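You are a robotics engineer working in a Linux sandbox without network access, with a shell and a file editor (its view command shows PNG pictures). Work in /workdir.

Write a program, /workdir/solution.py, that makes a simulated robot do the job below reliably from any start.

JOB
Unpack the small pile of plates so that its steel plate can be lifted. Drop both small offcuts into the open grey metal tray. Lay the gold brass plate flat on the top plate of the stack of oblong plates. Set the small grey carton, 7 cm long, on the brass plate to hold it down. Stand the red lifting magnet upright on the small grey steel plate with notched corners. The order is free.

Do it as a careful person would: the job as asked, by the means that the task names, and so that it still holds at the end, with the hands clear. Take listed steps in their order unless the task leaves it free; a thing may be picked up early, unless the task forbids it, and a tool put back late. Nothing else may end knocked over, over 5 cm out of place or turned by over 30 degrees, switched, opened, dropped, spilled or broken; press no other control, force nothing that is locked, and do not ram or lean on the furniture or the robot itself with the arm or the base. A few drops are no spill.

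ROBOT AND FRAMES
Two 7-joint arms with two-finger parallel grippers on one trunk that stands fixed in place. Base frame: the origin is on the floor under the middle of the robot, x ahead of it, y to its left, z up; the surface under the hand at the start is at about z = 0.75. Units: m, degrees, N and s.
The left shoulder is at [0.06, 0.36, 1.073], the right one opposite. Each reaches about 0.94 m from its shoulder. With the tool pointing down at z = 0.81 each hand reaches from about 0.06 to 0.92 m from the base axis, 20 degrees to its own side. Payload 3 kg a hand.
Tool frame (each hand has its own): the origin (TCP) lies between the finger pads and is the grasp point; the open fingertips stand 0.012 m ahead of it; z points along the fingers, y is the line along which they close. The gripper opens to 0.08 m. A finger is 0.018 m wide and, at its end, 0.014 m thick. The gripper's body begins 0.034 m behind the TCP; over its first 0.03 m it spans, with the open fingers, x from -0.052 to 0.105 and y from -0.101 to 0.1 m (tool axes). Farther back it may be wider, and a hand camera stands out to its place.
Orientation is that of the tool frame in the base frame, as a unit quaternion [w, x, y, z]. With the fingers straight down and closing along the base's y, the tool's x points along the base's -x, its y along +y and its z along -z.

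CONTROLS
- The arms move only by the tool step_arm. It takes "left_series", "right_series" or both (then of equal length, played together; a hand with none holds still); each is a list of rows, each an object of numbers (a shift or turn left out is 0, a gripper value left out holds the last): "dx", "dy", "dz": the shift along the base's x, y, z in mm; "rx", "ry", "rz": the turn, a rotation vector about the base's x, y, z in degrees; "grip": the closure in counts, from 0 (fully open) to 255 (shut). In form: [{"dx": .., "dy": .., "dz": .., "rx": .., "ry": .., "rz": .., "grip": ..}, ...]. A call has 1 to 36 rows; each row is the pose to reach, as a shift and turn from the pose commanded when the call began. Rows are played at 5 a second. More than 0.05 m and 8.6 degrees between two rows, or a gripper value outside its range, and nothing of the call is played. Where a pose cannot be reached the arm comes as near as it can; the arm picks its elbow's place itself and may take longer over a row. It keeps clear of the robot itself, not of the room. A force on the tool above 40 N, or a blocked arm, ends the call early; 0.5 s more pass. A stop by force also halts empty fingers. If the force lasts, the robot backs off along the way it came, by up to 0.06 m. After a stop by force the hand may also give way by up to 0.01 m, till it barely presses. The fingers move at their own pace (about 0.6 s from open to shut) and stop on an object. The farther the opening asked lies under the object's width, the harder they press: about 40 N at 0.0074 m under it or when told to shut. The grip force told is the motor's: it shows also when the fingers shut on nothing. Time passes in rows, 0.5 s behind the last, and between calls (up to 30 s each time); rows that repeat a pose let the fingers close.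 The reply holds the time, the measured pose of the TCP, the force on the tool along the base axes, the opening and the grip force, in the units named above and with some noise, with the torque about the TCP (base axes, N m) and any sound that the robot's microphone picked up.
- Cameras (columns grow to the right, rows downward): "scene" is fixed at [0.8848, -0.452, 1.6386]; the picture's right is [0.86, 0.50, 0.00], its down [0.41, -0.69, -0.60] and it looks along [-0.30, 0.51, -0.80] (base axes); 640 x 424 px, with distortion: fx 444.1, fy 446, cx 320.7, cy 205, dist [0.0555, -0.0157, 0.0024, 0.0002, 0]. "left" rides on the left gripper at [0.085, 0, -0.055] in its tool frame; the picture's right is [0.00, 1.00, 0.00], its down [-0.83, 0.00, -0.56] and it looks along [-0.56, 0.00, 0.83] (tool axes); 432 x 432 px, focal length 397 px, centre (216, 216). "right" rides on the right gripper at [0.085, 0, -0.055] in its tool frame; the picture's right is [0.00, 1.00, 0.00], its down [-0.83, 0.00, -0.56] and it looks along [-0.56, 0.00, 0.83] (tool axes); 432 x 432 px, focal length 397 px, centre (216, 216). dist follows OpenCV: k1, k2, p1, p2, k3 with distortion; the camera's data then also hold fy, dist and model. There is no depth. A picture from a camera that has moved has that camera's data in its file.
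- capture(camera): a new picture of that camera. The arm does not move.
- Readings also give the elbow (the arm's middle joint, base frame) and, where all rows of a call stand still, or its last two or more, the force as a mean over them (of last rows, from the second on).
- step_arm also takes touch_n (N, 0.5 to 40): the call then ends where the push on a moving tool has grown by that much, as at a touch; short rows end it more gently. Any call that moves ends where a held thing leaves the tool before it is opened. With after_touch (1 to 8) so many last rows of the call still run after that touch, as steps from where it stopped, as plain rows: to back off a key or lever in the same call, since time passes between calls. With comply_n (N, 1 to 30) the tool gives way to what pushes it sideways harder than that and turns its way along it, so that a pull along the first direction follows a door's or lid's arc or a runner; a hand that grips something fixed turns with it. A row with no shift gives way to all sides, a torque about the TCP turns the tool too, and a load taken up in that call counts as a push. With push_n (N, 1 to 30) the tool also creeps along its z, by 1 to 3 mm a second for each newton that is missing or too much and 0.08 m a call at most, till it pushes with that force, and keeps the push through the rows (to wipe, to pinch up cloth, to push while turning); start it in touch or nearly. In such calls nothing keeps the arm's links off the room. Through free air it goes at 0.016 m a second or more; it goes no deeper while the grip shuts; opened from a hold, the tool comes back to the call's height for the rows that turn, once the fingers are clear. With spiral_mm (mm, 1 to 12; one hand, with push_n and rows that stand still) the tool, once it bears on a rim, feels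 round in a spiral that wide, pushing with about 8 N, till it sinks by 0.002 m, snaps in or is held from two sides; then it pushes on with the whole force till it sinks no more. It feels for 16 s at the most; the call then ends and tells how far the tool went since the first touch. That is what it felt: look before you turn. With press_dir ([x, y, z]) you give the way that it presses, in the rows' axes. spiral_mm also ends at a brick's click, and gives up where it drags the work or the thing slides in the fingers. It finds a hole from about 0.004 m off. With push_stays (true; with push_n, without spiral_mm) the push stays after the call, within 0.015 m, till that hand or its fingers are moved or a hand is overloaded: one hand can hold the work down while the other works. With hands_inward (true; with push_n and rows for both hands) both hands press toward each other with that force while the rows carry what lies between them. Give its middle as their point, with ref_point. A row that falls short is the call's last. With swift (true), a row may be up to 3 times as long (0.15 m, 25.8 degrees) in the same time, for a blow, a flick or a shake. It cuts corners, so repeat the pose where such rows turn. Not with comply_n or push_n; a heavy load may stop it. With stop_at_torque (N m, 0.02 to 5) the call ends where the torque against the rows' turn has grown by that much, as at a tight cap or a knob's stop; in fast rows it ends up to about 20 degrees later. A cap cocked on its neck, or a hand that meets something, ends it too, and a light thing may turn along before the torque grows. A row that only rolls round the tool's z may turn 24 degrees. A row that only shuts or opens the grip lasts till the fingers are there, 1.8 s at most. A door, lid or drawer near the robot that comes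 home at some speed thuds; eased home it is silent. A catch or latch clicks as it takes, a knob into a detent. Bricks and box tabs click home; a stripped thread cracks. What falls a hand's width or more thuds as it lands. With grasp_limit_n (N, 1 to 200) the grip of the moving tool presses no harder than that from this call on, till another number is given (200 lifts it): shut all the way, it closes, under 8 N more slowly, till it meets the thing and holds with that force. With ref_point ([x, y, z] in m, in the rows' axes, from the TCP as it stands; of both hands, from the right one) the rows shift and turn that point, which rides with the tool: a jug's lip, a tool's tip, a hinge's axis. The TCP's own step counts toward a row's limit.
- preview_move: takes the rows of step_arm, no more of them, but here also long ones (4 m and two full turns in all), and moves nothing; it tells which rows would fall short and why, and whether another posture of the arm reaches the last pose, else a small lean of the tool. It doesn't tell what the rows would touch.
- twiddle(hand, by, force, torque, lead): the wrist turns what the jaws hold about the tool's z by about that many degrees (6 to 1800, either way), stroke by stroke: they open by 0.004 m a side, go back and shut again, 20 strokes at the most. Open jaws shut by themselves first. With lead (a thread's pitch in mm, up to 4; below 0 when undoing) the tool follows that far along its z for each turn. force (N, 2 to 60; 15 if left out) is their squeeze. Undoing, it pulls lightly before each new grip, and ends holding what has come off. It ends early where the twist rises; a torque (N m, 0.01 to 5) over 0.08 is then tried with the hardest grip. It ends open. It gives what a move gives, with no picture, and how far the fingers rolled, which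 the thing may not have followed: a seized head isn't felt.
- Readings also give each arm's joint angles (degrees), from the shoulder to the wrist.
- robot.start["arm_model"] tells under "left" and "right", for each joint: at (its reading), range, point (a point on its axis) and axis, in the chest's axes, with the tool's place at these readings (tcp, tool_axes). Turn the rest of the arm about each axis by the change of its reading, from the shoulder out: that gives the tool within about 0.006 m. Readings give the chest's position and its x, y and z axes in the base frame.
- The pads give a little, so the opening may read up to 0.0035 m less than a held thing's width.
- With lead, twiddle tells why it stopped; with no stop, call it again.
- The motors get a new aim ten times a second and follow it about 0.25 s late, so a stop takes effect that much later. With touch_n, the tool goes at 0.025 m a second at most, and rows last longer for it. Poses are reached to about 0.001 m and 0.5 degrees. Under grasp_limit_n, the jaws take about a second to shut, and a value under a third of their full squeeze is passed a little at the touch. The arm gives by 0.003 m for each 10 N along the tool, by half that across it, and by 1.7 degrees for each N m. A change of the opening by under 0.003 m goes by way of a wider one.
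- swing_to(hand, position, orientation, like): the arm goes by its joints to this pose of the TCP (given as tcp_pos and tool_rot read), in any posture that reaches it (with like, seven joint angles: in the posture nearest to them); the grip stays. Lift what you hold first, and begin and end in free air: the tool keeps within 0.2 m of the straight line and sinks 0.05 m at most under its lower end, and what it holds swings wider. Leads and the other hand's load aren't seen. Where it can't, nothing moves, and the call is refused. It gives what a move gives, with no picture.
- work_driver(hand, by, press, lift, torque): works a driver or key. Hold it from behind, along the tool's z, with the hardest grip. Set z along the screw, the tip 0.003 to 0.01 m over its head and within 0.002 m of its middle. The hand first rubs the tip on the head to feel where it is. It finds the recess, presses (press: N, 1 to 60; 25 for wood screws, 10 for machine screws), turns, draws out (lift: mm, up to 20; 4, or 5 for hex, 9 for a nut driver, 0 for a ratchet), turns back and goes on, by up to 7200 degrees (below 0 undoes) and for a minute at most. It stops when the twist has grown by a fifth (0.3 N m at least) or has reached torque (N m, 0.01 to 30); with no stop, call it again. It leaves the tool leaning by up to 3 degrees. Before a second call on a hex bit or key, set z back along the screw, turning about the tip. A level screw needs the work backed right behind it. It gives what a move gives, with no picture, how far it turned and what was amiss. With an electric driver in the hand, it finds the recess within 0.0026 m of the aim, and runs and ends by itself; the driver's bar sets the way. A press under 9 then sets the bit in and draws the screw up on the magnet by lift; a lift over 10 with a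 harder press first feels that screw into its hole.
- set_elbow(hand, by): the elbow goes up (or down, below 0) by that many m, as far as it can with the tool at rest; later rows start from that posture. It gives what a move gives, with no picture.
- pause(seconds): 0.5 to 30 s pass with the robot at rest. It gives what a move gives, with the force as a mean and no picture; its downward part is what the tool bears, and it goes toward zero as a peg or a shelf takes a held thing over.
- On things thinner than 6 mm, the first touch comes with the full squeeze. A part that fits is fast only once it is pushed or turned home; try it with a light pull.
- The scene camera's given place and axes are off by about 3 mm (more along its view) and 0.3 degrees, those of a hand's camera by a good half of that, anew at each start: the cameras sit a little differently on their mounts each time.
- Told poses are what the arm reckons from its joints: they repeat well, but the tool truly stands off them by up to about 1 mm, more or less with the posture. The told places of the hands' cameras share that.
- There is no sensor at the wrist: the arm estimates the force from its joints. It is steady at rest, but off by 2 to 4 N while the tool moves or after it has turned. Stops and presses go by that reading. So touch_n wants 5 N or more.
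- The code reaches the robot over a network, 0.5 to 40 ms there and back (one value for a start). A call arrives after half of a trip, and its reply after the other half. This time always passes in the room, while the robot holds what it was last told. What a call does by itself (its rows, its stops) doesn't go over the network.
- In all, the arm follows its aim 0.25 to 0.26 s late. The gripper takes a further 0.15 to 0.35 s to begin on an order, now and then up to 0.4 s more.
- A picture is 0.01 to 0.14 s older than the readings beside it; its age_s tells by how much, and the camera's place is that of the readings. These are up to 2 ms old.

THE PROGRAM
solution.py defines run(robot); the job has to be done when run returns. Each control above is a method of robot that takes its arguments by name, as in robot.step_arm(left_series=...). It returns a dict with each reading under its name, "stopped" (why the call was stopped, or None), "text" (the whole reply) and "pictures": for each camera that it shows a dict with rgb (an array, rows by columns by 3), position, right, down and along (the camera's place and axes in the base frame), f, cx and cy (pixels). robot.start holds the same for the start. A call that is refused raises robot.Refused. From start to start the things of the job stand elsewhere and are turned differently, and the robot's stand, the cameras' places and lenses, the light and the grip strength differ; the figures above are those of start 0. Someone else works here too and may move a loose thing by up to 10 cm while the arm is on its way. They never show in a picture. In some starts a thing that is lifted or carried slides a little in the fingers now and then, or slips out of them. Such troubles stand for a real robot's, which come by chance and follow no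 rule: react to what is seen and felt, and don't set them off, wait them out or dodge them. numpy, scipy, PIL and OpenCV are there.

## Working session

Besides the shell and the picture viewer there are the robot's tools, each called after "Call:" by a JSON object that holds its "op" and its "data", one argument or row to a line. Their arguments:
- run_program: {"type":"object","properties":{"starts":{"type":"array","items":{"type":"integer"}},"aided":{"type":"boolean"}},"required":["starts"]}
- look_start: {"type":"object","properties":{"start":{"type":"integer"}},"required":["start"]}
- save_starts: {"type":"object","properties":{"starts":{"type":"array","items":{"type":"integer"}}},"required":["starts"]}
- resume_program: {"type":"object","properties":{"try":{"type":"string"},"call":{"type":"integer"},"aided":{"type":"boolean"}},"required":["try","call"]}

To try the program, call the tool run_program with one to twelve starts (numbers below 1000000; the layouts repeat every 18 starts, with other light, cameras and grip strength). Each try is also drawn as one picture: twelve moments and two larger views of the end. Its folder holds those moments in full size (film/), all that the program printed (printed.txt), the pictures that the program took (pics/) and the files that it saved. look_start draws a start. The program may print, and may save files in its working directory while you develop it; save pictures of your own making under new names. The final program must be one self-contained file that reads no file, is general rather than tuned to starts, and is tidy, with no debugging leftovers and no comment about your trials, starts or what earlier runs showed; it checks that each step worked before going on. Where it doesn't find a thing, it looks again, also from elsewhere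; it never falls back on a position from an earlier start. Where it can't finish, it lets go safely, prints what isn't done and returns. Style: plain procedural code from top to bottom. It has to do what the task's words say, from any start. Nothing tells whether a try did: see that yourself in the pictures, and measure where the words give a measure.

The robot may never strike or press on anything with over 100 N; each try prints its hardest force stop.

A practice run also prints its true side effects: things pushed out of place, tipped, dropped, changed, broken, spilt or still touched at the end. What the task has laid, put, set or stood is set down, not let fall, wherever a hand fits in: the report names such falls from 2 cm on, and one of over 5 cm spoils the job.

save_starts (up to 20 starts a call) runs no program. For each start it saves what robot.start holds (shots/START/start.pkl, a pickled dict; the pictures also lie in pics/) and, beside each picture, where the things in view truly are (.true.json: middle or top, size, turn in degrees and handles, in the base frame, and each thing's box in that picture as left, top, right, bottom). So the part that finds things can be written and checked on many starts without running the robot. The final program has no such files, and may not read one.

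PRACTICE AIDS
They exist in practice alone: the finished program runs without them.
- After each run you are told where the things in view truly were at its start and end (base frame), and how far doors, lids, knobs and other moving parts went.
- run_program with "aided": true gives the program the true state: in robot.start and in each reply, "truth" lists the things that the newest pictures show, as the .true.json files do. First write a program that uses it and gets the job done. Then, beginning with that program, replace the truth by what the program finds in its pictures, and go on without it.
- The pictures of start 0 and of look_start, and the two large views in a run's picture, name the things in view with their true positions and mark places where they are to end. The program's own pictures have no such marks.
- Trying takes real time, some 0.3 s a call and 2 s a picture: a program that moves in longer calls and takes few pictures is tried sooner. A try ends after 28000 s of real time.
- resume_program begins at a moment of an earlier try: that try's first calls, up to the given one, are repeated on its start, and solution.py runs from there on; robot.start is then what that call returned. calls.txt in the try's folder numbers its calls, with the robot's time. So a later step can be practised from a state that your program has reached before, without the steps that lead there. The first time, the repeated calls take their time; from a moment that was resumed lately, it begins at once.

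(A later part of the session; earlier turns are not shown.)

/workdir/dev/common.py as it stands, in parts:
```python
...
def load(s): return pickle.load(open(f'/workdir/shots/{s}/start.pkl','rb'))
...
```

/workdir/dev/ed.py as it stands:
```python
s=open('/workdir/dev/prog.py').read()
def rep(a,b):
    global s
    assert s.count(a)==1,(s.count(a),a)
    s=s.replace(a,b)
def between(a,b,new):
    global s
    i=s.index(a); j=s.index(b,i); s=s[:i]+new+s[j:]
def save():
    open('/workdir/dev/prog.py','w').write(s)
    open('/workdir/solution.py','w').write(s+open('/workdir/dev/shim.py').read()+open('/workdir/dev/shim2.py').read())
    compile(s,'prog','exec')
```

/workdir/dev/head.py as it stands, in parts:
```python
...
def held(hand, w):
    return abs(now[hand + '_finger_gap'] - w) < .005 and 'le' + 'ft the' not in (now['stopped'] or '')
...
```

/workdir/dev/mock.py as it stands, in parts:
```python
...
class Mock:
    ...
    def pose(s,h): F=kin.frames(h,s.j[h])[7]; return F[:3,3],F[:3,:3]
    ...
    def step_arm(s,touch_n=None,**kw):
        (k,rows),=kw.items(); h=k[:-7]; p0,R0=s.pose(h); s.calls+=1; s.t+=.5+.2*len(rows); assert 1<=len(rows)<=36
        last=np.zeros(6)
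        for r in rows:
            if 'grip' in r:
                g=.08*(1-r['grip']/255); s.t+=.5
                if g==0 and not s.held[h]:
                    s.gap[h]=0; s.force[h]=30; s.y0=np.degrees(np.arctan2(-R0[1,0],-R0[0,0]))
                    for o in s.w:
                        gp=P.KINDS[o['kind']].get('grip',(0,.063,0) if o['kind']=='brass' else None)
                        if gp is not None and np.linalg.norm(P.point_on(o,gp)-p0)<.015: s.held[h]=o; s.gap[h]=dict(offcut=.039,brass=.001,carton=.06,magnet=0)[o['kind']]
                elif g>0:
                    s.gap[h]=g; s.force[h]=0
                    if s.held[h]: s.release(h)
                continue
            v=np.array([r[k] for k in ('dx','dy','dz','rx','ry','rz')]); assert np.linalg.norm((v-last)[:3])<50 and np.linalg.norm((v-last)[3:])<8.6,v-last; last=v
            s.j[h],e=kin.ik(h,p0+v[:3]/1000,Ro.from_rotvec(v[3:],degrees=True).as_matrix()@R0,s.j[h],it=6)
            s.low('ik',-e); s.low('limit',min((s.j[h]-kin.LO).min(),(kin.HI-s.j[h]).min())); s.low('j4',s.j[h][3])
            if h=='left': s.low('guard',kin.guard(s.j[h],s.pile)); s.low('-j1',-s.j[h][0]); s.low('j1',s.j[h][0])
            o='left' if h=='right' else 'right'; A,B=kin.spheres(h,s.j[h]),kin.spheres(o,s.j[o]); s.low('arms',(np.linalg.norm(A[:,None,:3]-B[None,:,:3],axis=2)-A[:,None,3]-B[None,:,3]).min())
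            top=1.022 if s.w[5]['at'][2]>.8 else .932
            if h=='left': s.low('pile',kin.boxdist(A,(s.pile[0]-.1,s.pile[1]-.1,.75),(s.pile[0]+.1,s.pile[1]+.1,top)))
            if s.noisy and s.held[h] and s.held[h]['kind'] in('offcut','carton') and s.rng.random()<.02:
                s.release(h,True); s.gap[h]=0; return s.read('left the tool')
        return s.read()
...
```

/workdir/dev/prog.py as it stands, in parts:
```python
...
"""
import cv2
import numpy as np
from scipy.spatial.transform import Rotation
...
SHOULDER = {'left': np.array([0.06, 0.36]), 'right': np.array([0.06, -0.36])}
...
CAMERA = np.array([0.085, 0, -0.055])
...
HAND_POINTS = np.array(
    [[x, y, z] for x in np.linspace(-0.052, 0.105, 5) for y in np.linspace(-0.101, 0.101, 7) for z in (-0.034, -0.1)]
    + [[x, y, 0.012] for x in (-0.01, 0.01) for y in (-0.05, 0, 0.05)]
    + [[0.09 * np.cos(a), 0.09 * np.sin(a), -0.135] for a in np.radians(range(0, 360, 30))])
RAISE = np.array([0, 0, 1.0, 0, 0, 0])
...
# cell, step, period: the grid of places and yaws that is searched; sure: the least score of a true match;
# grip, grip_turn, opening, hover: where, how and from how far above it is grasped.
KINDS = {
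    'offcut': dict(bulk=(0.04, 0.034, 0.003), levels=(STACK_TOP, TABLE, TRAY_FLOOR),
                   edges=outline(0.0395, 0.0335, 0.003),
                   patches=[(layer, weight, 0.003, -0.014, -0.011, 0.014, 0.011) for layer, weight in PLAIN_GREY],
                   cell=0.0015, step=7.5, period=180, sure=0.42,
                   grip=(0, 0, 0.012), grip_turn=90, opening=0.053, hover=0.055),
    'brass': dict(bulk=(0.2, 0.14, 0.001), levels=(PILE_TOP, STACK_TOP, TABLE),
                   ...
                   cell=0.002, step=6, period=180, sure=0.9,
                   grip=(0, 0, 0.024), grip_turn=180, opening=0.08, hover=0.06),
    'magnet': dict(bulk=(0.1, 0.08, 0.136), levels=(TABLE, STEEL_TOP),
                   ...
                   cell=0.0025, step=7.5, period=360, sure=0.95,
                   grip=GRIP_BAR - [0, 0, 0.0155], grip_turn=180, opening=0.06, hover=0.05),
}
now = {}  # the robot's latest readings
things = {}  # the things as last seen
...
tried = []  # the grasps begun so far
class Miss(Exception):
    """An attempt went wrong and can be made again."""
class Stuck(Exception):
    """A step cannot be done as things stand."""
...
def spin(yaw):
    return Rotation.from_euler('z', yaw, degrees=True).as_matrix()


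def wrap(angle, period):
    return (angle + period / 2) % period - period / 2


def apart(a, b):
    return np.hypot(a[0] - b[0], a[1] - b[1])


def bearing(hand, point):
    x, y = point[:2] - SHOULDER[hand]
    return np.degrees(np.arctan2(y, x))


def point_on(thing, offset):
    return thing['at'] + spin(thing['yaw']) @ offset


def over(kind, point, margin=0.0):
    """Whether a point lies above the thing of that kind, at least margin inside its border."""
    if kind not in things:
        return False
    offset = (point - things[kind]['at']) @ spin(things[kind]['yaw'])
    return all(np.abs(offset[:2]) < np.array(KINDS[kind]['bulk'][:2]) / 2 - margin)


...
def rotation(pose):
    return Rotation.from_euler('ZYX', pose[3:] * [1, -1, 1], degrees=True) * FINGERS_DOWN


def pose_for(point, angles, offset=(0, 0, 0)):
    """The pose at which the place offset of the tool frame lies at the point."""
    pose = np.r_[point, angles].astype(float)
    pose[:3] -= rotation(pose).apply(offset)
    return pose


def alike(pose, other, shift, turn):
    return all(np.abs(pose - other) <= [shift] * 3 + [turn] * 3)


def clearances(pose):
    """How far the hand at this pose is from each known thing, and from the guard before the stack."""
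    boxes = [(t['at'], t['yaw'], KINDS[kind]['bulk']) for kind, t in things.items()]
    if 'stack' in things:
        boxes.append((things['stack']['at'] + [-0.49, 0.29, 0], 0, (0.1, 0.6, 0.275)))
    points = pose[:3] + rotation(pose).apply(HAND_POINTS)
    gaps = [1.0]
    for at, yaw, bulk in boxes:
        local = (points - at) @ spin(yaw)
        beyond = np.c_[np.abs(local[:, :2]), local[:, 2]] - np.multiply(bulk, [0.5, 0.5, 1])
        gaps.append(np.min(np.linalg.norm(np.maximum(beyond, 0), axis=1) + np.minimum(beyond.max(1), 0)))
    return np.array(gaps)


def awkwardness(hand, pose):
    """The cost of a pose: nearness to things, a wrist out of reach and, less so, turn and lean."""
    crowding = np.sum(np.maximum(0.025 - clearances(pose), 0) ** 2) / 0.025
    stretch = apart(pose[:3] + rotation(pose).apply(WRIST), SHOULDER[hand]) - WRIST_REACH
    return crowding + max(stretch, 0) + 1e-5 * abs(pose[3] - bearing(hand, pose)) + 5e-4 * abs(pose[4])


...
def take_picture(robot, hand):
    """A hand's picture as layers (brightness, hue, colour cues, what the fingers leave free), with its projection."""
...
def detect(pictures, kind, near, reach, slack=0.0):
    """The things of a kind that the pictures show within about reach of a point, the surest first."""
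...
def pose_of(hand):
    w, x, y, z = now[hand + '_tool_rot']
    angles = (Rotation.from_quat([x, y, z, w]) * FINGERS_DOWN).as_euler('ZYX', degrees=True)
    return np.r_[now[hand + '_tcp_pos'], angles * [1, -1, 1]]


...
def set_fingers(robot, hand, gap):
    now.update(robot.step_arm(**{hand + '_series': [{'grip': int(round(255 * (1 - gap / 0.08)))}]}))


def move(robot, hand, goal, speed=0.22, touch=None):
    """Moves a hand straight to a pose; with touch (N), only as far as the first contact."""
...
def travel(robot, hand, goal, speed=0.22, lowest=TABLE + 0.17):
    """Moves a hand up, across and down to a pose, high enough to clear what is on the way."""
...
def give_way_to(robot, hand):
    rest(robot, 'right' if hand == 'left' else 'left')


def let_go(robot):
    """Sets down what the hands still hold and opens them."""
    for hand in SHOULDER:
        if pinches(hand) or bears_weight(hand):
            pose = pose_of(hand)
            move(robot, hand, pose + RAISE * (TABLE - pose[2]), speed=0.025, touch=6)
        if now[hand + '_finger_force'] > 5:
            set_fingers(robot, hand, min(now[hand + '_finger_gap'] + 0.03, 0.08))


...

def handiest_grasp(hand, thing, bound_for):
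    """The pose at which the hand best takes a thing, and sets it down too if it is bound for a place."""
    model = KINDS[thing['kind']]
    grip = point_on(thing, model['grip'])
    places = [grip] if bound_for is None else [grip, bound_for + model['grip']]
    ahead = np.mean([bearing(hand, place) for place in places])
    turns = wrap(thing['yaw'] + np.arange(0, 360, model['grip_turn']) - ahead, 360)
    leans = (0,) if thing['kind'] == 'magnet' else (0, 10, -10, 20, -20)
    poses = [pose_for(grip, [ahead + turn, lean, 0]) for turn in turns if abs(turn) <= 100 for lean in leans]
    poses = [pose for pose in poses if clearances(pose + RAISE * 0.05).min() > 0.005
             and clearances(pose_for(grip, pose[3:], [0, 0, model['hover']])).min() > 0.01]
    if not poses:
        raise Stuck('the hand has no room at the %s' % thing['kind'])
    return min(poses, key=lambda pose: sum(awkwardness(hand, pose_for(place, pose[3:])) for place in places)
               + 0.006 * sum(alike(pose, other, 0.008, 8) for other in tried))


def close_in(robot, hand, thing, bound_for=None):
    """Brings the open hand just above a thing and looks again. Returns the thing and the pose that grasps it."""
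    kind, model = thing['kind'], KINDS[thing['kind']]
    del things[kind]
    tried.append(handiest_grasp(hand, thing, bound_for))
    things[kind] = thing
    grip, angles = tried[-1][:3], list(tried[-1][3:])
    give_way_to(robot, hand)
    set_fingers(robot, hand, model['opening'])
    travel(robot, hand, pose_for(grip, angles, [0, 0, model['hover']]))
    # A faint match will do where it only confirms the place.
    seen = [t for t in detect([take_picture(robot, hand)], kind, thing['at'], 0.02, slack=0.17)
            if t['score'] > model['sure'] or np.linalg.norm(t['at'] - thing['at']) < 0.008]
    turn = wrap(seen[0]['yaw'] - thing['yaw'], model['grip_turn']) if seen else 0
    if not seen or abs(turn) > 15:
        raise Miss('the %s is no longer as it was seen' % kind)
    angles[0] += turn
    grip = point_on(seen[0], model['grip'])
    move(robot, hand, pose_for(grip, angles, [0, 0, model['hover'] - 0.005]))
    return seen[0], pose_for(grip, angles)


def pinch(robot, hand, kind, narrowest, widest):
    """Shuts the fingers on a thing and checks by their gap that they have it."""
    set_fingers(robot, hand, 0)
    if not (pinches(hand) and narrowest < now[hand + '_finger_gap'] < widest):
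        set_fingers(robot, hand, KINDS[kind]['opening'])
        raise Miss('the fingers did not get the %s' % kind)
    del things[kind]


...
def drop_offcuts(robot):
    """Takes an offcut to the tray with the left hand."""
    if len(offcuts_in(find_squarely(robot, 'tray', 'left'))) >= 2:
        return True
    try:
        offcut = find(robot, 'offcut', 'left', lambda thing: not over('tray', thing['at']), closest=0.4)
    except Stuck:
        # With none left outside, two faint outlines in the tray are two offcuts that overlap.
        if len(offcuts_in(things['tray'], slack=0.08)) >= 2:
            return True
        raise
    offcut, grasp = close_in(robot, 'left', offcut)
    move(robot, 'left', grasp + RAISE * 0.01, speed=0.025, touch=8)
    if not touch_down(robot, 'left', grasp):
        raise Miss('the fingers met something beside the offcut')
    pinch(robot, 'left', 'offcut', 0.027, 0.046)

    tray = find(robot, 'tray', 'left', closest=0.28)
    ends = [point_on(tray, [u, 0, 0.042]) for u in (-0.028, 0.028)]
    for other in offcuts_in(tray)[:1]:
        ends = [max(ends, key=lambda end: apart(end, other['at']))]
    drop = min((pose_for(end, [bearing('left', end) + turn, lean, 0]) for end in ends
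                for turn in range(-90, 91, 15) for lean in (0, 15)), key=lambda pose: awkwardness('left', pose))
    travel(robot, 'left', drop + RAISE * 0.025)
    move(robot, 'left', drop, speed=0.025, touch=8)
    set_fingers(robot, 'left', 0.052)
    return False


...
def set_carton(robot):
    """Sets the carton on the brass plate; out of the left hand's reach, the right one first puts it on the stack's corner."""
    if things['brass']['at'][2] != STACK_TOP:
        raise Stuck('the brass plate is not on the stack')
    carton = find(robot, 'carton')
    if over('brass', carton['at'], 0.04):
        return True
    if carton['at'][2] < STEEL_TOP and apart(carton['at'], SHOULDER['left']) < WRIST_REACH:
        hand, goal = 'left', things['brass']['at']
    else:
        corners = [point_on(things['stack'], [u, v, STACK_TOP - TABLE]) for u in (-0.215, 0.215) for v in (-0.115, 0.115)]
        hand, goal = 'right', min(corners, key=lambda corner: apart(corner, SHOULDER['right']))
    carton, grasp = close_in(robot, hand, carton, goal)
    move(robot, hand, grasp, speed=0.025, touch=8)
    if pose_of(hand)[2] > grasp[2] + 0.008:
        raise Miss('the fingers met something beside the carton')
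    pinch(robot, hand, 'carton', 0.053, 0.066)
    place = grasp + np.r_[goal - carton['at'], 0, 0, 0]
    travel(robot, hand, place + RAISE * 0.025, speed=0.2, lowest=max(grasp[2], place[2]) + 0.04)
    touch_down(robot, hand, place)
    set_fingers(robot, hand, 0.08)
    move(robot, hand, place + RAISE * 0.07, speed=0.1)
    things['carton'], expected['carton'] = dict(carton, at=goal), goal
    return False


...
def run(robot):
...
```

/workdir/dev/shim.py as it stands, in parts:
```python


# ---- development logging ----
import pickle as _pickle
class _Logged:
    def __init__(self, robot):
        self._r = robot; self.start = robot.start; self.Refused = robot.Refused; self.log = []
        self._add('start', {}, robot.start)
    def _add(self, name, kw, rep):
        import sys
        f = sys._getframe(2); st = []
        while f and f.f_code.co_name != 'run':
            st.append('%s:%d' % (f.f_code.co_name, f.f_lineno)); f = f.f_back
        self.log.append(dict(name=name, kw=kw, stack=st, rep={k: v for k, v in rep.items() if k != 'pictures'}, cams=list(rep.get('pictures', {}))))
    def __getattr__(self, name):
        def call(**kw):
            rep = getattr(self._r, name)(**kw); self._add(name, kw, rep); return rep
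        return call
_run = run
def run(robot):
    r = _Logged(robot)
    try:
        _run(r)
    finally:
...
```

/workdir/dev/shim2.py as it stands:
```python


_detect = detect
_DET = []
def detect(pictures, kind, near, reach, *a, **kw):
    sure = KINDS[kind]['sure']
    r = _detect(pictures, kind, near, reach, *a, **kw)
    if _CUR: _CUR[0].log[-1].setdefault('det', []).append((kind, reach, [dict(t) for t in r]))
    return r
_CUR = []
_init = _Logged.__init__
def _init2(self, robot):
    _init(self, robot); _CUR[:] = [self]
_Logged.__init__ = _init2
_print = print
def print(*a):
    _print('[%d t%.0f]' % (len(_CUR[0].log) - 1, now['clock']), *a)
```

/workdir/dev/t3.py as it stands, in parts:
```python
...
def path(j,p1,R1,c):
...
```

View /workdir/runs/014_start110/film/11_311s.png

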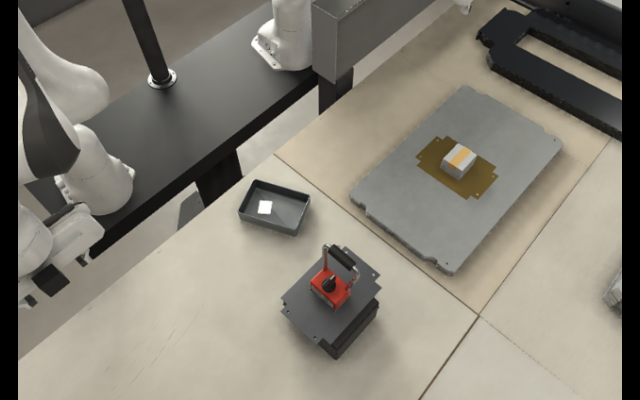

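```bash
cd /workdir/dev; cp prog.py prog_014.py; sed -n '60,$p' mock.py; echo ------; cat d9.py
```

```text
            if s.noisy and s.held[h] and s.held[h]['kind'] in('offcut','carton') and s.rng.random()<.02:
                s.release(h,True); s.gap[h]=0; return s.read('left the tool')
        return s.read()
    def swing_to(s,hand,position,orientation,like):
        w,x,y,z=orientation; s.j[hand],e=kin.ik(hand,np.array(position),Ro.from_quat([x,y,z,w]).as_matrix(),like); s.t+=2; s.calls+=1; return s.read()
    def pause(s,seconds): return s.read()
    def picture(s,robot,h): s.pics+=1; return {}
    def detect(s,pictures,kind,near,reach,*a,**k): return [dict(o) for o in s.w if o['kind']==kind and P.apart(o['at'],near)<reach and not any(o is x for x in s.held.values())]
def job(a):
    m=Mock(*a); P.take_picture=m.picture; P.detect=m.detect; out=[]; P.print=lambda *a:out.append(' '.join(map(str,a)))
    P.run(m); return a,m.t,m.calls,m.pics,m.worst,[o for o in out if not o.startswith('Done') and 'slipped' not in o]
if __name__=='__main__':
    from multiprocessing import Pool
    for jobs in ([(n,None) for n in range(18)],[(n%18,n) for n in range(int(sys.argv[1]))]):
        with Pool(2) as p: R=p.map(job,jobs)
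        if not R: continue
        print('time',np.mean([r[1] for r in R]),'calls',np.mean([r[2] for r in R]),'pics',np.mean([r[3] for r in R]))
        for k in R[0][4]:
            for w in sorted((*r[4][k],r[0]) for r in R)[:3 if k in ('limit','-j1','pile') else 1]: print(k,*w)
        for r in R:
            if r[5]: print(r[0],r[5][:3])
------
import mock, prog as P, numpy as np, collections
from multiprocessing import Pool
orig=P.handiest_grasp; R=[]
def hg(hand,thing,b):
    g=orig(hand,thing,b); c=P.clearances(g); names=list(P.things)+['guard']
    R.append((round(float(c.min()),3),names[c.argmin()-1],round(float(P.clearances(P.pose_for(g[:3],g[3:],[0,0,P.KINDS[thing['kind']]['hover']])).min()),3),thing['kind'],hand,g.round(2).tolist())); return g
P.handiest_grasp=hg
def j(n):
    R.clear(); r=mock.job((n%18,n)); return r[5],[(*x,n) for x in R],r[4]['-j1'],r[4]['pile'],r[4]['guard']
if __name__=='__main__':
    with Pool(2) as p: A=p.map(j,range(108))
    print([(n,a[0]) for n,a in enumerate(A) if a[0]])
    G=sorted(x for a in A for x in a[1]); print(len(G)); [print(x) for x in G[:14]]
    for k in (2,3,4): print(sorted(a[k][:3] for a in A)[:4])
```

```bash
cd /workdir/dev; cat > d11.py <<'E'
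"""planner Monte Carlo over slip landings"""
import mock, prog as P, numpy as np, collections, copy, pickle, os, sys
from multiprocessing import Pool
def paths(n):
    out=[]; m=mock.Mock(n); low=m.low
    def spy(k,v):
        if k!='ik': return
        for h in m.j:
            o=m.held[h]
            if o and o['kind'] in('offcut','carton'):
                p,R=m.pose(h); out.append((n,o['kind'],p.copy(),o['yaw']+np.degrees(np.arctan2(-R[1,0],-R[0,0]))-m.y0,copy.deepcopy(P.things)))
    m.low=spy; P.take_picture=m.picture; P.detect=m.detect; P.print=lambda *a:0; P.run(m); return out
if not os.path.exists('/tmp/paths.pkl'):
    with Pool(2) as p: pickle.dump(sum(p.map(paths,range(18)),[]),open('/tmp/paths.pkl','wb'))
A=pickle.load(open('/tmp/paths.pkl','rb')); rng=np.random.default_rng(0); C=collections.Counter(); bad=[]
def box(pts,at,yaw,bulk):
    l=(np.atleast_2d(pts)-at)@P.spin(yaw); b=np.c_[np.abs(l[:,:2]),l[:,2]]-np.multiply(bulk,[.5,.5,1]); return np.min(np.linalg.norm(np.maximum(b,0),axis=1)+np.minimum(b.max(1),0))
for it in range(2500):
    i=rng.integers(1,len(A)); n,kind,p,yaw,T=A[i]; v=(p-A[i-1][2])*5
    if np.linalg.norm(v)>.3: v*=0
    P.things.clear(); P.things.update(T); P.tried.clear()
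    lv=lambda q:next((z for k,z in (('stack',P.STACK_TOP),('tray',P.TRAY_FLOOR),('steel',P.STEEL_TOP)) if P.over(k,q)),P.TABLE)
    h=max(p[2]-lv(p)-P.KINDS[kind]['grip'][2],0)
    if h<.015: continue
    q=p+v*np.sqrt(h/4.9); q[:2]+=rng.normal(0,.1*h,2)
    if rng.random()<.12: a=rng.uniform(0,7); q[:2]+=rng.uniform(.04,.1)*np.array([np.cos(a),np.sin(a)])
    q[2]=lv(q); t=dict(kind=kind,at=q,yaw=yaw+rng.normal(0,200*h))
    B=P.KINDS[kind]['bulk']; cs=np.array([P.point_on(t,[u*B[0]/2,w*B[1]/2,.002]) for u in(-1,1) for w in(-1,1)])
    walls=[(T[k]['at'],T[k]['yaw'],P.KINDS[k]['bulk']) for k in('tray','stack')]+[(np.r_[T['steel']['at'][:2],.75],0,(.16,.14,.09))]
    if q[2]==P.TABLE and min(box(cs,*w) for w in walls)<0: continue
    C[kind,'all']+=1
    if q[2]==P.TRAY_FLOOR and kind=='offcut': continue
    hand,goal='left',None
    if kind=='carton':
        if q[2]<P.STEEL_TOP and P.apart(q,P.SHOULDER['left'])<P.WRIST_REACH: goal=T['brass']['at']
        else: hand,goal='right',min([P.point_on(T['stack'],[u,w,.027]) for u in(-.215,.215) for w in(-.115,.115)],key=lambda c:P.apart(c,P.SHOULDER['right']))
    try: g=P.handiest_grasp(hand,t,goal)
    except P.Stuck: C[kind,'stuck']+=1; bad.append((kind,n,*(q-T['steel']['at'])[:2].round(3))); continue
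    skew=P.wrap(g[3]-t['yaw'],P.KINDS[kind]['grip_turn']); op=min(.08,P.KINDS[kind]['opening']+.013*abs(np.sin(np.radians(2*skew))))
    if abs(skew)>1: C[kind,'skewed']+=1
    F=g[:3]+P.rotation(g).apply([[x,s*(op/2+y),z] for x in(-.009,.009) for s in(-1,1) for y,z in((0,.008),(.014,.008),(.022,-.02))])
    if q[2]==P.TABLE and min(box(F,*w) for w in walls)<.001: C[kind,'fingers']+=1; continue
    hv=P.pose_for(g[:3],g[3:],[0,0,P.KINDS[kind]['hover']]); eye=hv[:3]+P.rotation(hv).apply(P.CAMERA)
    if kind=='offcut' and q[2]==P.TABLE and min(box(np.linspace(c*.6+q*.4,eye,30),*w) for w in walls for c in cs)<0: C[kind,'sight']+=1
for k in sorted(C): print(k,C[k])
for k in('offcut','carton'): print(k,[tuple(map(float,b[1:])) for b in bad if b[0]==k][:14])
E
time python3 d11.py
```

```text
('carton', 'all') 685
('carton', 'fingers') 3
('carton', 'stuck') 28
('offcut', 'all') 994
('offcut', 'fingers') 12
('offcut', 'sight') 9
('offcut', 'stuck') 3
offcut [(6.0, -0.259, -0.039), (5.0, -0.169, -0.029), (3.0, -0.256, 0.062)]
carton [(11.0, -0.054, 0.159), (11.0, -0.056, 0.149), (10.0, -0.07, 0.133), (2.0, -0.06, 0.131), (17.0, -0.071, 0.146), (17.0, -0.06, 0.131), (7.0, -0.094, 0.176), (5.0, -0.049, 0.163), (1.0, -0.059, 0.161), (12.0, -0.08, 0.159), (2.0, -0.051, 0.126), (9.0, -0.06, 0.156), (4.0, -0.058, 0.145), (9.0, -0.047, 0.159)]
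real	0m24.330s
user	0m39.740s
sys	0m0.123s
```

```bash
cd /workdir/dev; python3 - <<'E'
from ed import *
rep("""# grip, grip_turn, opening, hover: where, how and from how far above it is grasped.
""","""# grip, grip_turn, opening, hover: where, how and from how far above it is grasped;
# leans, skews, shifts: how far from upright, square and central a grasp may be where room is short.
""")
rep("grip=(0, 0, 0.012), grip_turn=90, opening=0.053, hover=0.055),","""grip=(0, 0, 0.012), grip_turn=90, opening=0.053, hover=0.055,
                   leans=(0, 10, -10, 20, -20), skews=(0, 15, -15, 30, -30), shifts=(0, 0.007, -0.007)),""")
rep("grip=(0, 0, 0.024), grip_turn=180, opening=0.08, hover=0.06),","""grip=(0, 0, 0.024), grip_turn=180, opening=0.08, hover=0.06,
                   leans=(0, 10, -10, 20, -20), skews=(0, 18, -18, 90), shifts=(0, 0.015, -0.015)),""")
rep("grip_turn=180, opening=0.06, hover=0.05),","""grip_turn=180, opening=0.06, hover=0.05,
                   leans=(0,), skews=(0,), shifts=(0,)),""")
between("def clearances(pose):","def awkwardness",'''def distances(points):
    """How far the nearest of the points is from each known thing, and from the guard before the stack."""
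    boxes = [(t['at'], t['yaw'], KINDS[kind]['bulk']) for kind, t in things.items()]
    if 'stack' in things:
        boxes.append((things['stack']['at'] + [-0.49, 0.29, 0], 0, (0.1, 0.6, 0.275)))
    gaps = [1.0]
    for at, yaw, bulk in boxes:
        local = (points - at) @ spin(yaw)
        beyond = np.c_[np.abs(local[:, :2]), local[:, 2]] - np.multiply(bulk, [0.5, 0.5, 1])
        gaps.append(np.min(np.linalg.norm(np.maximum(beyond, 0), axis=1) + np.minimum(beyond.max(1), 0)))
    return np.array(gaps)


def clearances(pose):
    return distances(pose[:3] + rotation(pose).apply(HAND_POINTS))


''')
between("def handiest_grasp(","def close_in",'''def handiest_grasp(hand, thing, bound_for):
    """The pose at which the hand best takes a thing, and sets it down too if it is bound for a place."""
    model = KINDS[thing['kind']]
    grip = point_on(thing, model['grip'])
    places = [grip] if bound_for is None else [grip, bound_for + model['grip']]
    ahead = np.mean([bearing(hand, place) for place in places])
    options = []
    for side, skew, lean, shift in product(range(0, 360, model['grip_turn']), model['skews'], model['leans'], model['shifts']):
        yaw = ahead + wrap(thing['yaw'] + side + skew - ahead, 360)
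        if abs(yaw - ahead) > 100:
            continue
        poses = [pose_for(place + shift * spin(yaw)[:, 0], [yaw, lean, 0]) for place in places]
        grasp, hover = poses[0], pose_for(poses[0][:3], [yaw, lean, 0], [0, 0, model['hover']])
        if min(clearances(grasp + RAISE * 0.05).min(), clearances(hover).min() - 0.005) > 0.005:
            sight = np.linspace(grip, hover[:3] + rotation(hover).apply(CAMERA), 15)
            cost = (sum(awkwardness(hand, pose) for pose in poses) + np.maximum(0.02 - distances(sight), 0).sum()
                    + 2e-4 * abs(skew) + abs(shift) + 0.006 * sum(alike(grasp, other, 0.008, 8) for other in tried))
            options.append((cost, grasp))
    if not options:
        raise Stuck('the hand has no room at the %s' % thing['kind'])
    return min(options, key=lambda option: option[0])[1]


''')
rep("import cv2\n","from itertools import product\n\nimport cv2\n")
save()
E
time python3 d11.py
```

```text
('carton', 'all') 685
('carton', 'skewed') 31
('carton', 'stuck') 10
('offcut', 'all') 994
('offcut', 'fingers') 2
('offcut', 'sight') 9
('offcut', 'skewed') 47
('offcut', 'stuck') 1
offcut [(6.0, -0.259, -0.039)]
carton [(10.0, -0.07, 0.133), (2.0, -0.06, 0.131), (17.0, -0.06, 0.131), (2.0, -0.051, 0.126), (3.0, -0.069, 0.121), (9.0, -0.032, 0.134), (13.0, -0.041, 0.144), (0.0, -0.087, 0.121), (8.0, -0.011, 0.172), (0.0, -0.043, 0.128)]
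real	2m1.226s
user	2m1.022s
sys	0m0.052s
```

```bash
cd /workdir/dev; python3 - <<'E'
from ed import *
between("def close_in(","def pinch(",'''def close_in(robot, hand, thing, bound_for=None):
    """Brings the open hand just above a thing and looks again. Returns the thing and the pose that grasps it."""
    kind, model = thing['kind'], KINDS[thing['kind']]
    del things[kind]
    grasp = handiest_grasp(hand, thing, bound_for)
    things[kind] = thing
    tried.append(grasp)
    give_way_to(robot, hand)
    set_fingers(robot, hand, model['opening'] + 0.0004 * abs(wrap(grasp[3] - thing['yaw'], 90)))
    travel(robot, hand, pose_for(grasp[:3], grasp[3:], [0, 0, model['hover']]))
    # A faint match will do where it only confirms the place.
    seen = [t for t in detect([take_picture(robot, hand)], kind, thing['at'], 0.02, slack=0.17)
            if t['score'] > model['sure'] or np.linalg.norm(t['at'] - thing['at']) < 0.008]
    # From this low the tray's rim may hide what has been seen beside it more than once from above.
    if not seen and over('tray', thing['at'], -0.05) and sum(apart(grasp, other) < 0.02 for other in tried) > 1:
        seen = [thing]
    turn = wrap(seen[0]['yaw'] - thing['yaw'], model['grip_turn']) if seen else 0
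    if not seen or abs(turn) > 15:
        raise Miss('the %s is no longer as it was seen' % kind)
    grasp = grasp + np.r_[point_on(seen[0], model['grip']) - point_on(thing, model['grip']), turn, 0, 0]
    move(robot, hand, pose_for(grasp[:3], grasp[3:], [0, 0, model['hover'] - 0.005]))
    return seen[0], grasp


''')
rep("int(round(255 * (1 - gap / 0.08)))","int(round(255 * max(1 - gap / 0.08, 0)))")
rep("min(now[hand + '_finger_gap'] + 0.03, 0.08)","now[hand + '_finger_gap'] + 0.03")
rep("'offcut', 0.027, 0.046)","'offcut', 0.027, 0.053)")
rep("'carton', 0.053, 0.066)","'carton', 0.053, 0.074)")
rep("set_fingers(robot, 'left', 0.052)","set_fingers(robot, 'left', now['left_finger_gap'] + 0.015)")
save()
E
cat > exp3.py <<'E'


_hg = handiest_grasp; _K = {'offcut': 0, 'carton': 0}
_V = {'offcut': [(30, 0.007, 0), (-15, -0.007, 20), (-30, 0, -20), (15, 0.007, -20), (30, -0.007, 20), (0, 0.007, 10)],
      'carton': [(18, 0.015, 0), (90, 0, 0), (90, 0.015, 10), (-18, -0.015, 20), (-18, 0, 10), (90, -0.015, 20)]}
def handiest_grasp(hand, thing, bound_for):
    """practice: force the awkward grasps"""
    k = thing['kind']
    if k in _V:
        j = int(round(things['stack']['at'][1] / 0.05 - 6.54)) % 3
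        s, d, l = _V[k][(2 * j + _K[k]) % 6]; _K[k] += 1
        KINDS[k].update(skews=(s,), shifts=(d,), leans=(l,)); print('forced', k, s, d, l)
    return _hg(hand, thing, bound_for)
_p3 = pinch
def pinch(robot, hand, kind, a, b):
    z = pose_of(hand)[2]; _p3(robot, hand, kind, a, b); print('  z %.4f gap %.4f' % (z, now[hand + '_finger_gap']))
def stand_magnet(robot): return True
E
cat prog.py exp3.py shim.py shim2.py > ../solution.py; timeout 550 python3 d9.py | cut -c1-400
```

```text
[(9, ['Trying again: the fingers did not get the carton', 'Trying again: the fingers did not get the carton', 'Trying again: the fingers did not get the carton', 'Trying again: the fingers did not get the carton', 'Trying again: the fingers did not get the carton', 'Trying again: the fingers did not get the carton', 'Trying again: the fingers did not get the carton', 'Trying again: the fingers did
642
(-0.007, 'stack', 0.037, 'carton', 'left', [0.72, 0.01, 0.77, -67.35, 20.0, 0.0], 9)
(-0.007, 'stack', 0.037, 'carton', 'left', [0.72, 0.01, 0.77, -67.35, 20.0, 0.0], 9)
(-0.007, 'stack', 0.037, 'carton', 'left', [0.72, 0.01, 0.77, -67.35, 20.0, 0.0], 9)
(-0.007, 'stack', 0.037, 'carton', 'left', [0.72, 0.01, 0.77, -67.35, 20.0, 0.0], 9)
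(-0.007, 'stack', 0.037, 'carton', 'left', [0.72, 0.01, 0.77, -67.35, 20.0, 0.0], 9)
(-0.007, 'stack', 0.037, 'carton', 'left', [0.72, 0.01, 0.77, -67.35, 20.0, 0.0], 9)
(-0.003, 'stack', 0.049, 'offcut', 'left', [0.87, 0.25, 0.79, -6.92, 20.0, 0.0], 89)
(-0.002, 'stack', 0.028, 'offcut', 'left', [0.59, 0.23, 0.76, 0.14, 0.0, 0.0], 13)
(-0.002, 'stack', 0.053, 'offcut', 'left', [0.84, 0.26, 0.79, 20.96, 10.0, 0.0], 53)
(-0.002, 'stack', 0.053, 'offcut', 'left', [0.84, 0.31, 0.79, 7.0, 10.0, 0.0], 10)
(-0.002, 'stack', 0.053, 'offcut', 'left', [0.84, 0.31, 0.79, 7.0, 10.0, 0.0], 28)
(-0.002, 'stack', 0.053, 'offcut', 'left', [0.84, 0.31, 0.79, 7.0, 10.0, 0.0], 46)
(-0.002, 'stack', 0.053, 'offcut', 'left', [0.84, 0.31, 0.79, 7.0, 10.0, 0.0], 64)
(-0.002, 'stack', 0.053, 'offcut', 'left', [0.84, 0.31, 0.79, 7.0, 10.0, 0.0], 82)
[(-49.575, 'move/drop_o', '[ 0.38 -0.2   0.79]'), (-48.261, 'travel/drop_o', '[ 0.59 -0.23  0.89]'), (-47.634, 'move/drop_o', '[ 0.59 -0.23  0.79]'), (-47.627, 'move/drop_o', '[ 0.59 -0.23  0.79]')]
[(-0.026, 'move/drop_o', '[ 0.57 -0.04  0.79]'), (-0.026, 'move/drop_o', '[ 0.57 -0.04  0.79]'), (-0.026, 'move/drop_o', '[ 0.57 -0.04  0.79]'), (-0.026, 'move/drop_o', '[ 0.57 -0.04  0.79]')]
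[(0.028, 'move/lay_br', '[ 0.78 -0.12  0.96]'), (0.028, 'move/lay_br', '[ 0.78 -0.12  0.96]'), (0.028, 'move/lay_br', '[ 0.78 -0.12  0.96]'), (0.029, 'move/lay_br', '[ 0.78 -0.12  0.96]')]
```

Call:
{"op": "run_program", "data": {
  "starts": [21,27,23],
  "aided": true
}}

```text
start 21: the program ran to its end; ended at 217 s after 139 calls; force stops 0; side effects: none; picture: runs/015_start21/film.png
truly, at the start (base frame, m): aluminium offcut middle [0.673, 0.224, 0.778], turned 52.0 degrees; scrap tray middle [0.393, -0.06, 0.77], turned 173.0 degrees; aluminium offcut middle [0.786, 0.266, 0.778], turned 33.0 degrees; brass cover plate middle [0.73, -0.2, 0.932], turned 0.0 degrees; oblong aluminium plate middle [0.716, 0.327, 0.775], turned -90.0 degrees; small carton middle [0.73, -0.2, 0.909], turned -90.0 degrees; lifting magnet middle [0.351, -0.202, 0.818], turned 47.0 degrees; steel cover plate middle [0.73, -0.2, 0.886], turned -90.0 degrees; lifting magnet switch middle [0.361, -0.21, 0.809], turned to 0.0 degrees (shut 0.0, open 90.0); square carton middle [0.73, -0.2, 0.862], turned -90.0 degrees; oblong aluminium plate middle [0.716, 0.327, 0.772], turned -90.0 degrees; oblong aluminium plate middle [0.716, 0.326, 0.769], turned -90.0 degrees
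truly, at the end (base frame, m): aluminium offcut middle [0.359, -0.036, 0.755], turned 20.0 degrees; scrap tray middle [0.393, -0.06, 0.77], turned 173.0 degrees; aluminium offcut middle [0.42, -0.068, 0.755], turned -95.0 degrees; brass cover plate middle [0.714, 0.321, 0.777], turned 0.0 degrees; oblong aluminium plate middle [0.716, 0.327, 0.775], turned -90.0 degrees; small carton middle [0.711, 0.323, 0.8], turned -90.0 degrees; lifting magnet middle [0.351, -0.202, 0.818], turned 47.0 degrees; steel cover plate middle [0.73, -0.2, 0.886], turned -90.0 degrees; oblong aluminium plate middle [0.716, 0.327, 0.772], turned -90.0 degrees; oblong aluminium plate middle [0.716, 0.326, 0.769], turned -90.0 degrees; oblong aluminium plate middle [0.716, 0.327, 0.766], turned -90.0 degrees; oblong aluminium plate middle [0.716, 0.327, 0.76], turned -90.0 degrees; oblong aluminium plate middle [0.717, 0.327, 0.757], turned -90.0 degrees; oblong aluminium plate middle [0.716, 0.326, 0.751], turned -90.0 degrees
truly, parts that move: lifting magnet switch turns from 0 (shut) to 90 (open) degrees: 0 at the start, 0 to 0 on the way, 0 at the end; suction lifter lever turns from 0 (shut) to 55 (open) degrees: -0 at the start, -0 to -0 on the way, -0 at the end
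[20 t41] forced offcut 30 0.007 0
[28 t53]   z 0.7887 gap 0.0391
[41 t68] forced offcut -15 -0.007 20
[49 t81]   z 0.7910 gap 0.0329
[88 t144] forced carton 18 0.015 0
[94 t152] Trying again: the fingers met something beside the carton
[97 t156] forced carton 90 0 0
[104 t165]   z 0.9104 gap 0.0699
[115 t184] forced carton 90 0.015 10
[122 t193]   z 0.8016 gap 0.0699
[139 t217] Done: offcuts into the tray
[139 t217] Done: brass plate onto the stack
[139 t217] Done: carton onto the brass plate
[139 t217] Done: magnet onto the steel plate
[139 t217] Done: hands clear

start 27: the program ran to its end; ended at 227 s after 138 calls; force stops 0; side effects: none; picture: runs/015_start27/film.png
truly, at the start (base frame, m): aluminium offcut middle [0.742, 0.167, 0.778], turned 46.0 degrees; scrap tray middle [0.483, -0.088, 0.77], turned -93.0 degrees; aluminium offcut middle [0.816, 0.401, 0.778], turned -64.0 degrees; brass cover plate middle [0.78, -0.15, 0.932], turned 0.0 degrees; oblong aluminium plate middle [0.766, 0.377, 0.775], turned -90.0 degrees; lifting magnet middle [0.549, -0.337, 0.818], turned -178.0 degrees; steel cover plate middle [0.78, -0.15, 0.886], turned -90.0 degrees; lifting magnet switch middle [0.549, -0.324, 0.809], turned to 0.0 degrees (shut 0.0, open 90.0); square carton middle [0.78, -0.15, 0.862], turned -90.0 degrees; oblong aluminium plate middle [0.766, 0.377, 0.772], turned -90.0 degrees; tall tool case middle [0.78, -0.15, 0.795], turned -90.0 degrees; oblong aluminium plate middle [0.766, 0.376, 0.769], turned -90.0 degrees; oblong aluminium plate middle [0.766, 0.377, 0.766], turned -90.0 degrees; oblong aluminium plate middle [0.766, 0.376, 0.763], turned -90.0 degrees; oblong aluminium plate middle [0.766, 0.377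, 0.76], turned -90.0 degrees; oblong aluminium plate middle [0.767, 0.377, 0.757], turned -90.0 degrees
truly, at the end (base frame, m): aluminium offcut middle [0.488, -0.123, 0.755], turned 41.0 degrees; scrap tray middle [0.483, -0.088, 0.77], turned -93.0 degrees; aluminium offcut middle [0.483, -0.059, 0.755], turned -44.0 degrees; brass cover plate middle [0.767, 0.372, 0.777], turned 1.0 degrees; oblong aluminium plate middle [0.766, 0.377, 0.775], turned -90.0 degrees; small carton middle [0.764, 0.367, 0.8], turned -94.0 degrees; lifting magnet middle [0.549, -0.337, 0.818], turned -178.0 degrees; steel cover plate middle [0.78, -0.15, 0.886], turned -90.0 degrees; lifting magnet switch middle [0.549, -0.324, 0.809], turned to 0.0 degrees (shut 0.0, open 90.0); oblong aluminium plate middle [0.766, 0.377, 0.772], turned -90.0 degrees; oblong aluminium plate middle [0.766, 0.376, 0.769], turned -90.0 degrees; oblong aluminium plate middle [0.766, 0.377, 0.766], turned -90.0 degrees; oblong aluminium plate middle [0.766, 0.376, 0.763], turned -90.0 degrees; oblong aluminium plate middle [0.766, 0.377, 0.76], turned -90.0 degrees; oblong aluminium plate middle [0.767, 0.377, 0.757], turned -90.0 degrees; oblong aluminium plate middle [0.766, 0.376, 0.751], turned -90.0 degrees
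truly, parts that move: lifting magnet switch turns from 0 (shut) to 90 (open) degrees: 0 at the start, 0 to 0 on the way, 0 at the end; suction lifter lever turns from 0 (shut) to 55 (open) degrees: -0 at the start, -0 to -0 on the way, -0 at the end
[21 t38] forced offcut -30 0 -20
[29 t50]   z 0.7912 gap 0.0389
[46 t70] forced offcut 15 0.007 -20
[56 t90]   z 0.7912 gap 0.0329
[96 t159] forced carton 90 0.015 10
[103 t168]   z 0.9101 gap 0.0699
[114 t189] forced carton -18 -0.015 20
[121 t201]   z 0.8009 gap 0.0676
[138 t227] Done: offcuts into the tray
[138 t227] Done: brass plate onto the stack
[138 t227] Done: carton onto the brass plate
[138 t227] Done: magnet onto the steel plate
[138 t227] Done: hands clear

start 23: the program ran to its end; ended at 229 s after 147 calls; force stops 0; side effects: none; picture: runs/015_start23/film.png
truly, at the start (base frame, m): aluminium offcut middle [0.67, 0.224, 0.778], turned -176.0 degrees; scrap tray middle [0.455, -0.077, 0.77], turned 171.0 degrees; aluminium offcut middle [0.574, 0.337, 0.778], turned -113.0 degrees; brass cover plate middle [0.73, -0.1, 0.932], turned 0.0 degrees; oblong aluminium plate middle [0.716, 0.427, 0.775], turned -90.0 degrees; lifting magnet middle [0.498, -0.393, 0.818], turned -168.0 degrees; steel cover plate middle [0.73, -0.1, 0.886], turned -90.0 degrees; square carton middle [0.73, -0.1, 0.862], turned -90.0 degrees; tall tool case middle [0.73, -0.1, 0.795], turned -90.0 degrees; lifting magnet switch middle [0.495, -0.38, 0.809], turned to 0.0 degrees (shut 0.0, open 90.0)
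truly, at the end (base frame, m): aluminium offcut middle [0.476, -0.072, 0.755], turned 135.0 degrees; scrap tray middle [0.455, -0.077, 0.77], turned 171.0 degrees; aluminium offcut middle [0.414, -0.052, 0.755], turned -146.0 degrees; brass cover plate middle [0.712, 0.429, 0.777], turned 0.0 degrees; oblong aluminium plate middle [0.716, 0.427, 0.775], turned -90.0 degrees; small carton middle [0.712, 0.431, 0.8], turned -91.0 degrees; lifting magnet middle [0.498, -0.393, 0.818], turned -168.0 degrees; steel cover plate middle [0.73, -0.1, 0.886], turned -90.0 degrees; lifting magnet switch middle [0.495, -0.38, 0.809], turned to 0.0 degrees (shut 0.0, open 90.0); oblong aluminium plate middle [0.716, 0.427, 0.772], turned -90.0 degrees; oblong aluminium plate middle [0.717, 0.426, 0.769], turned -90.0 degrees; oblong aluminium plate middle [0.716, 0.427, 0.766], turned -90.0 degrees; oblong aluminium plate middle [0.716, 0.426, 0.763], turned -90.0 degrees; oblong aluminium plate middle [0.716, 0.427, 0.76], turned -90.0 degrees; oblong aluminium plate middle [0.717, 0.427, 0.757], turned -90.0 degrees; oblong aluminium plate middle [0.716, 0.427, 0.754], turned -90.0 degrees
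truly, parts that move: lifting magnet switch turns from 0 (shut) to 90 (open) degrees: 0 at the start, 0 to 0 on the way, 0 at the end; suction lifter lever turns from 0 (shut) to 55 (open) degrees: -0 at the start, -0 to -0 on the way, -0 at the end
[22 t42] forced offcut 30 -0.007 20
[31 t56] Trying again: the fingers met something beside the offcut
[37 t63] forced offcut 0 0.007 10
[45 t74]   z 0.7913 gap 0.0326
[60 t91] forced offcut 30 0.007 0
[68 t103]   z 0.7899 gap 0.0388
[106 t160] forced carton -18 0 10
[113 t171]   z 0.9102 gap 0.0680
[123 t190] forced carton 90 -0.015 20
[130 t200]   z 0.8009 gap 0.0698
[147 t229] Done: offcuts into the tray
[147 t229] Done: brass plate onto the stack
[147 t229] Done: carton onto the brass plate
[147 t229] Done: magnet onto the steel plate
[147 t229] Done: hands clear
```

```bash
cd /workdir/dev; python3 - <<'E'
from ed import *
rep("place + shift * spin(yaw)[:, 0]","place + shift * spin(yaw - wrap(skew, 90))[:, 0]")
rep("skews=(0, 18, -18, 90)","skews=(0, 15, -15, 90)")
save()
import glob,os
for r,name in (('014_start110','094_left'),('014_start116','047_left')):
    fs=sorted((os.path.basename(f)[:-4] for f in glob.glob(f'/workdir/runs/{r}/pics/*.png') if '000_' not in f),key=lambda f:int(f.split('_')[0]))
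    caps=[l for l in open(f'/workdir/runs/{r}/calls.txt') if 'capture' in l]
    print(r,caps[fs.index(name)])
E
sed -i 's/-p0)<.015/-p0)<.02/' mock.py
```

```text
014_start110 77 117.3 s capture

014_start116 38 62.9 s capture
```

Call:
{"op": "resume_program", "data": {
  "try": "014_start110",
  "call": 76
}}

```text
start 110: the program ran to its end; ended at 441 s after 205 calls; force stops 0; side effects: none; picture: runs/016_start110/film.png
truly, at the start (base frame, m): aluminium offcut middle [0.711, 0.129, 0.778], turned -53.0 degrees; scrap tray middle [0.44, -0.096, 0.77], turned -156.0 degrees; aluminium offcut middle [0.814, 0.273, 0.778], turned 46.0 degrees; brass cover plate middle [0.73, -0.2, 0.932], turned 0.0 degrees; oblong aluminium plate middle [0.715, 0.327, 0.775], turned -90.0 degrees; lifting magnet middle [0.467, -0.51, 0.818], turned -25.0 degrees; steel cover plate middle [0.73, -0.2, 0.886], turned -90.0 degrees; square carton middle [0.73, -0.2, 0.862], turned -90.0 degrees; lifting magnet switch middle [0.462, -0.523, 0.809], turned to 0.0 degrees (shut 0.0, open 90.0); tall tool case middle [0.73, -0.2, 0.795], turned -90.0 degrees
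truly, at the end (base frame, m): aluminium offcut middle [0.465, -0.089, 0.755], turned -47.0 degrees; scrap tray middle [0.44, -0.096, 0.77], turned -156.0 degrees; aluminium offcut middle [0.415, -0.107, 0.755], turned -54.0 degrees; brass cover plate middle [0.707, 0.323, 0.777], turned 1.0 degrees; oblong aluminium plate middle [0.715, 0.327, 0.775], turned -90.0 degrees; small carton middle [0.707, 0.321, 0.8], turned -87.0 degrees; lifting magnet middle [0.731, -0.195, 0.954], turned 0.0 degrees; steel cover plate middle [0.73, -0.2, 0.886], turned -90.0 degrees; oblong aluminium plate middle [0.716, 0.327, 0.772], turned -90.0 degrees; oblong aluminium plate middle [0.716, 0.326, 0.769], turned -90.0 degrees; oblong aluminium plate middle [0.716, 0.326, 0.763], turned -90.0 degrees; oblong aluminium plate middle [0.716, 0.327, 0.76], turned -90.0 degrees; oblong aluminium plate middle [0.717, 0.328, 0.757], turned -90.0 degrees; oblong aluminium plate middle [0.716, 0.327, 0.754], turned -90.0 degrees; oblong aluminium plate middle [0.716, 0.326, 0.751], turned -90.0 degrees
truly, parts that move: lifting magnet switch turns from 0 (shut) to 90 (open) degrees: 0 at the start, 0 to 0 on the way, 0 at the end; suction lifter lever turns from 0 (shut) to 55 (open) degrees: -0 at the start, -0 to -0 on the way, -0 at the end
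[30 t172] Trying again: the offcut is no longer as it was seen
[131 t327] Trying again: the load slipped out of the fingers
[146 t348] Trying again: the load slipped out of the fingers
[205 t441] Done: offcuts into the tray
[205 t441] Done: brass plate onto the stack
[205 t441] Done: carton onto the brass plate
[205 t441] Done: magnet onto the steel plate
[205 t441] Done: hands clear
```

Call:
{"op": "resume_program", "data": {
  "try": "014_start116",
  "call": 37
}}

```text
start 116: the program ran to its end; ended at 334 s after 175 calls; force stops 0; side effects: none; picture: runs/017_start116/film.png
truly, at the start (base frame, m): aluminium offcut middle [0.618, 0.113, 0.778], turned 107.0 degrees; scrap tray middle [0.469, 0.001, 0.77], turned -85.0 degrees; aluminium offcut middle [0.809, 0.182, 0.778], turned -113.0 degrees; brass cover plate middle [0.78, -0.2, 0.932], turned 0.0 degrees; oblong aluminium plate middle [0.765, 0.327, 0.775], turned -90.0 degrees; small carton middle [0.78, -0.2, 0.909], turned -90.0 degrees; lifting magnet middle [0.611, -0.38, 0.818], turned -133.0 degrees; steel cover plate middle [0.78, -0.2, 0.886], turned -90.0 degrees; lifting magnet switch middle [0.601, -0.371, 0.809], turned to 0.0 degrees (shut 0.0, open 90.0); square carton middle [0.78, -0.2, 0.862], turned -90.0 degrees; oblong aluminium plate middle [0.766, 0.327, 0.772], turned -90.0 degrees; oblong aluminium plate middle [0.766, 0.326, 0.769], turned -90.0 degrees; oblong aluminium plate middle [0.766, 0.328, 0.766], turned -90.0 degrees; oblong aluminium plate middle [0.766, 0.327, 0.76], turned -90.0 degrees; oblong aluminium plate middle [0.767, 0.328, 0.757], turned -90.0 degrees; oblong aluminium plate middle [0.766, 0.327, 0.754], turned -90.0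 degrees
truly, at the end (base frame, m): aluminium offcut middle [0.467, 0.026, 0.755], turned 51.0 degrees; scrap tray middle [0.469, 0.001, 0.77], turned -85.0 degrees; brass cover plate middle [0.764, 0.325, 0.777], turned 0.0 degrees; oblong aluminium plate middle [0.766, 0.327, 0.775], turned -90.0 degrees; small carton middle [0.765, 0.327, 0.8], turned -91.0 degrees; lifting magnet middle [0.78, -0.203, 0.954], turned 180.0 degrees; steel cover plate middle [0.78, -0.2, 0.886], turned -90.0 degrees; oblong aluminium plate middle [0.766, 0.327, 0.772], turned -90.0 degrees; oblong aluminium plate middle [0.766, 0.326, 0.769], turned -90.0 degrees; oblong aluminium plate middle [0.766, 0.328, 0.766], turned -90.0 degrees
truly, parts that move: lifting magnet switch turns from 0 (shut) to 90 (open) degrees: 0 at the start, 0 to 0 on the way, 0 at the end; suction lifter lever turns from 0 (shut) to 55 (open) degrees: -0 at the start, -0 to -0 on the way, -0 at the end
[53 t147] Trying again: the offcut is no longer as it was seen
[175 t334] Done: offcuts into the tray
[175 t334] Done: brass plate onto the stack
[175 t334] Done: carton onto the brass plate
[175 t334] Done: magnet onto the steel plate
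[175 t334] Done: hands clear
```

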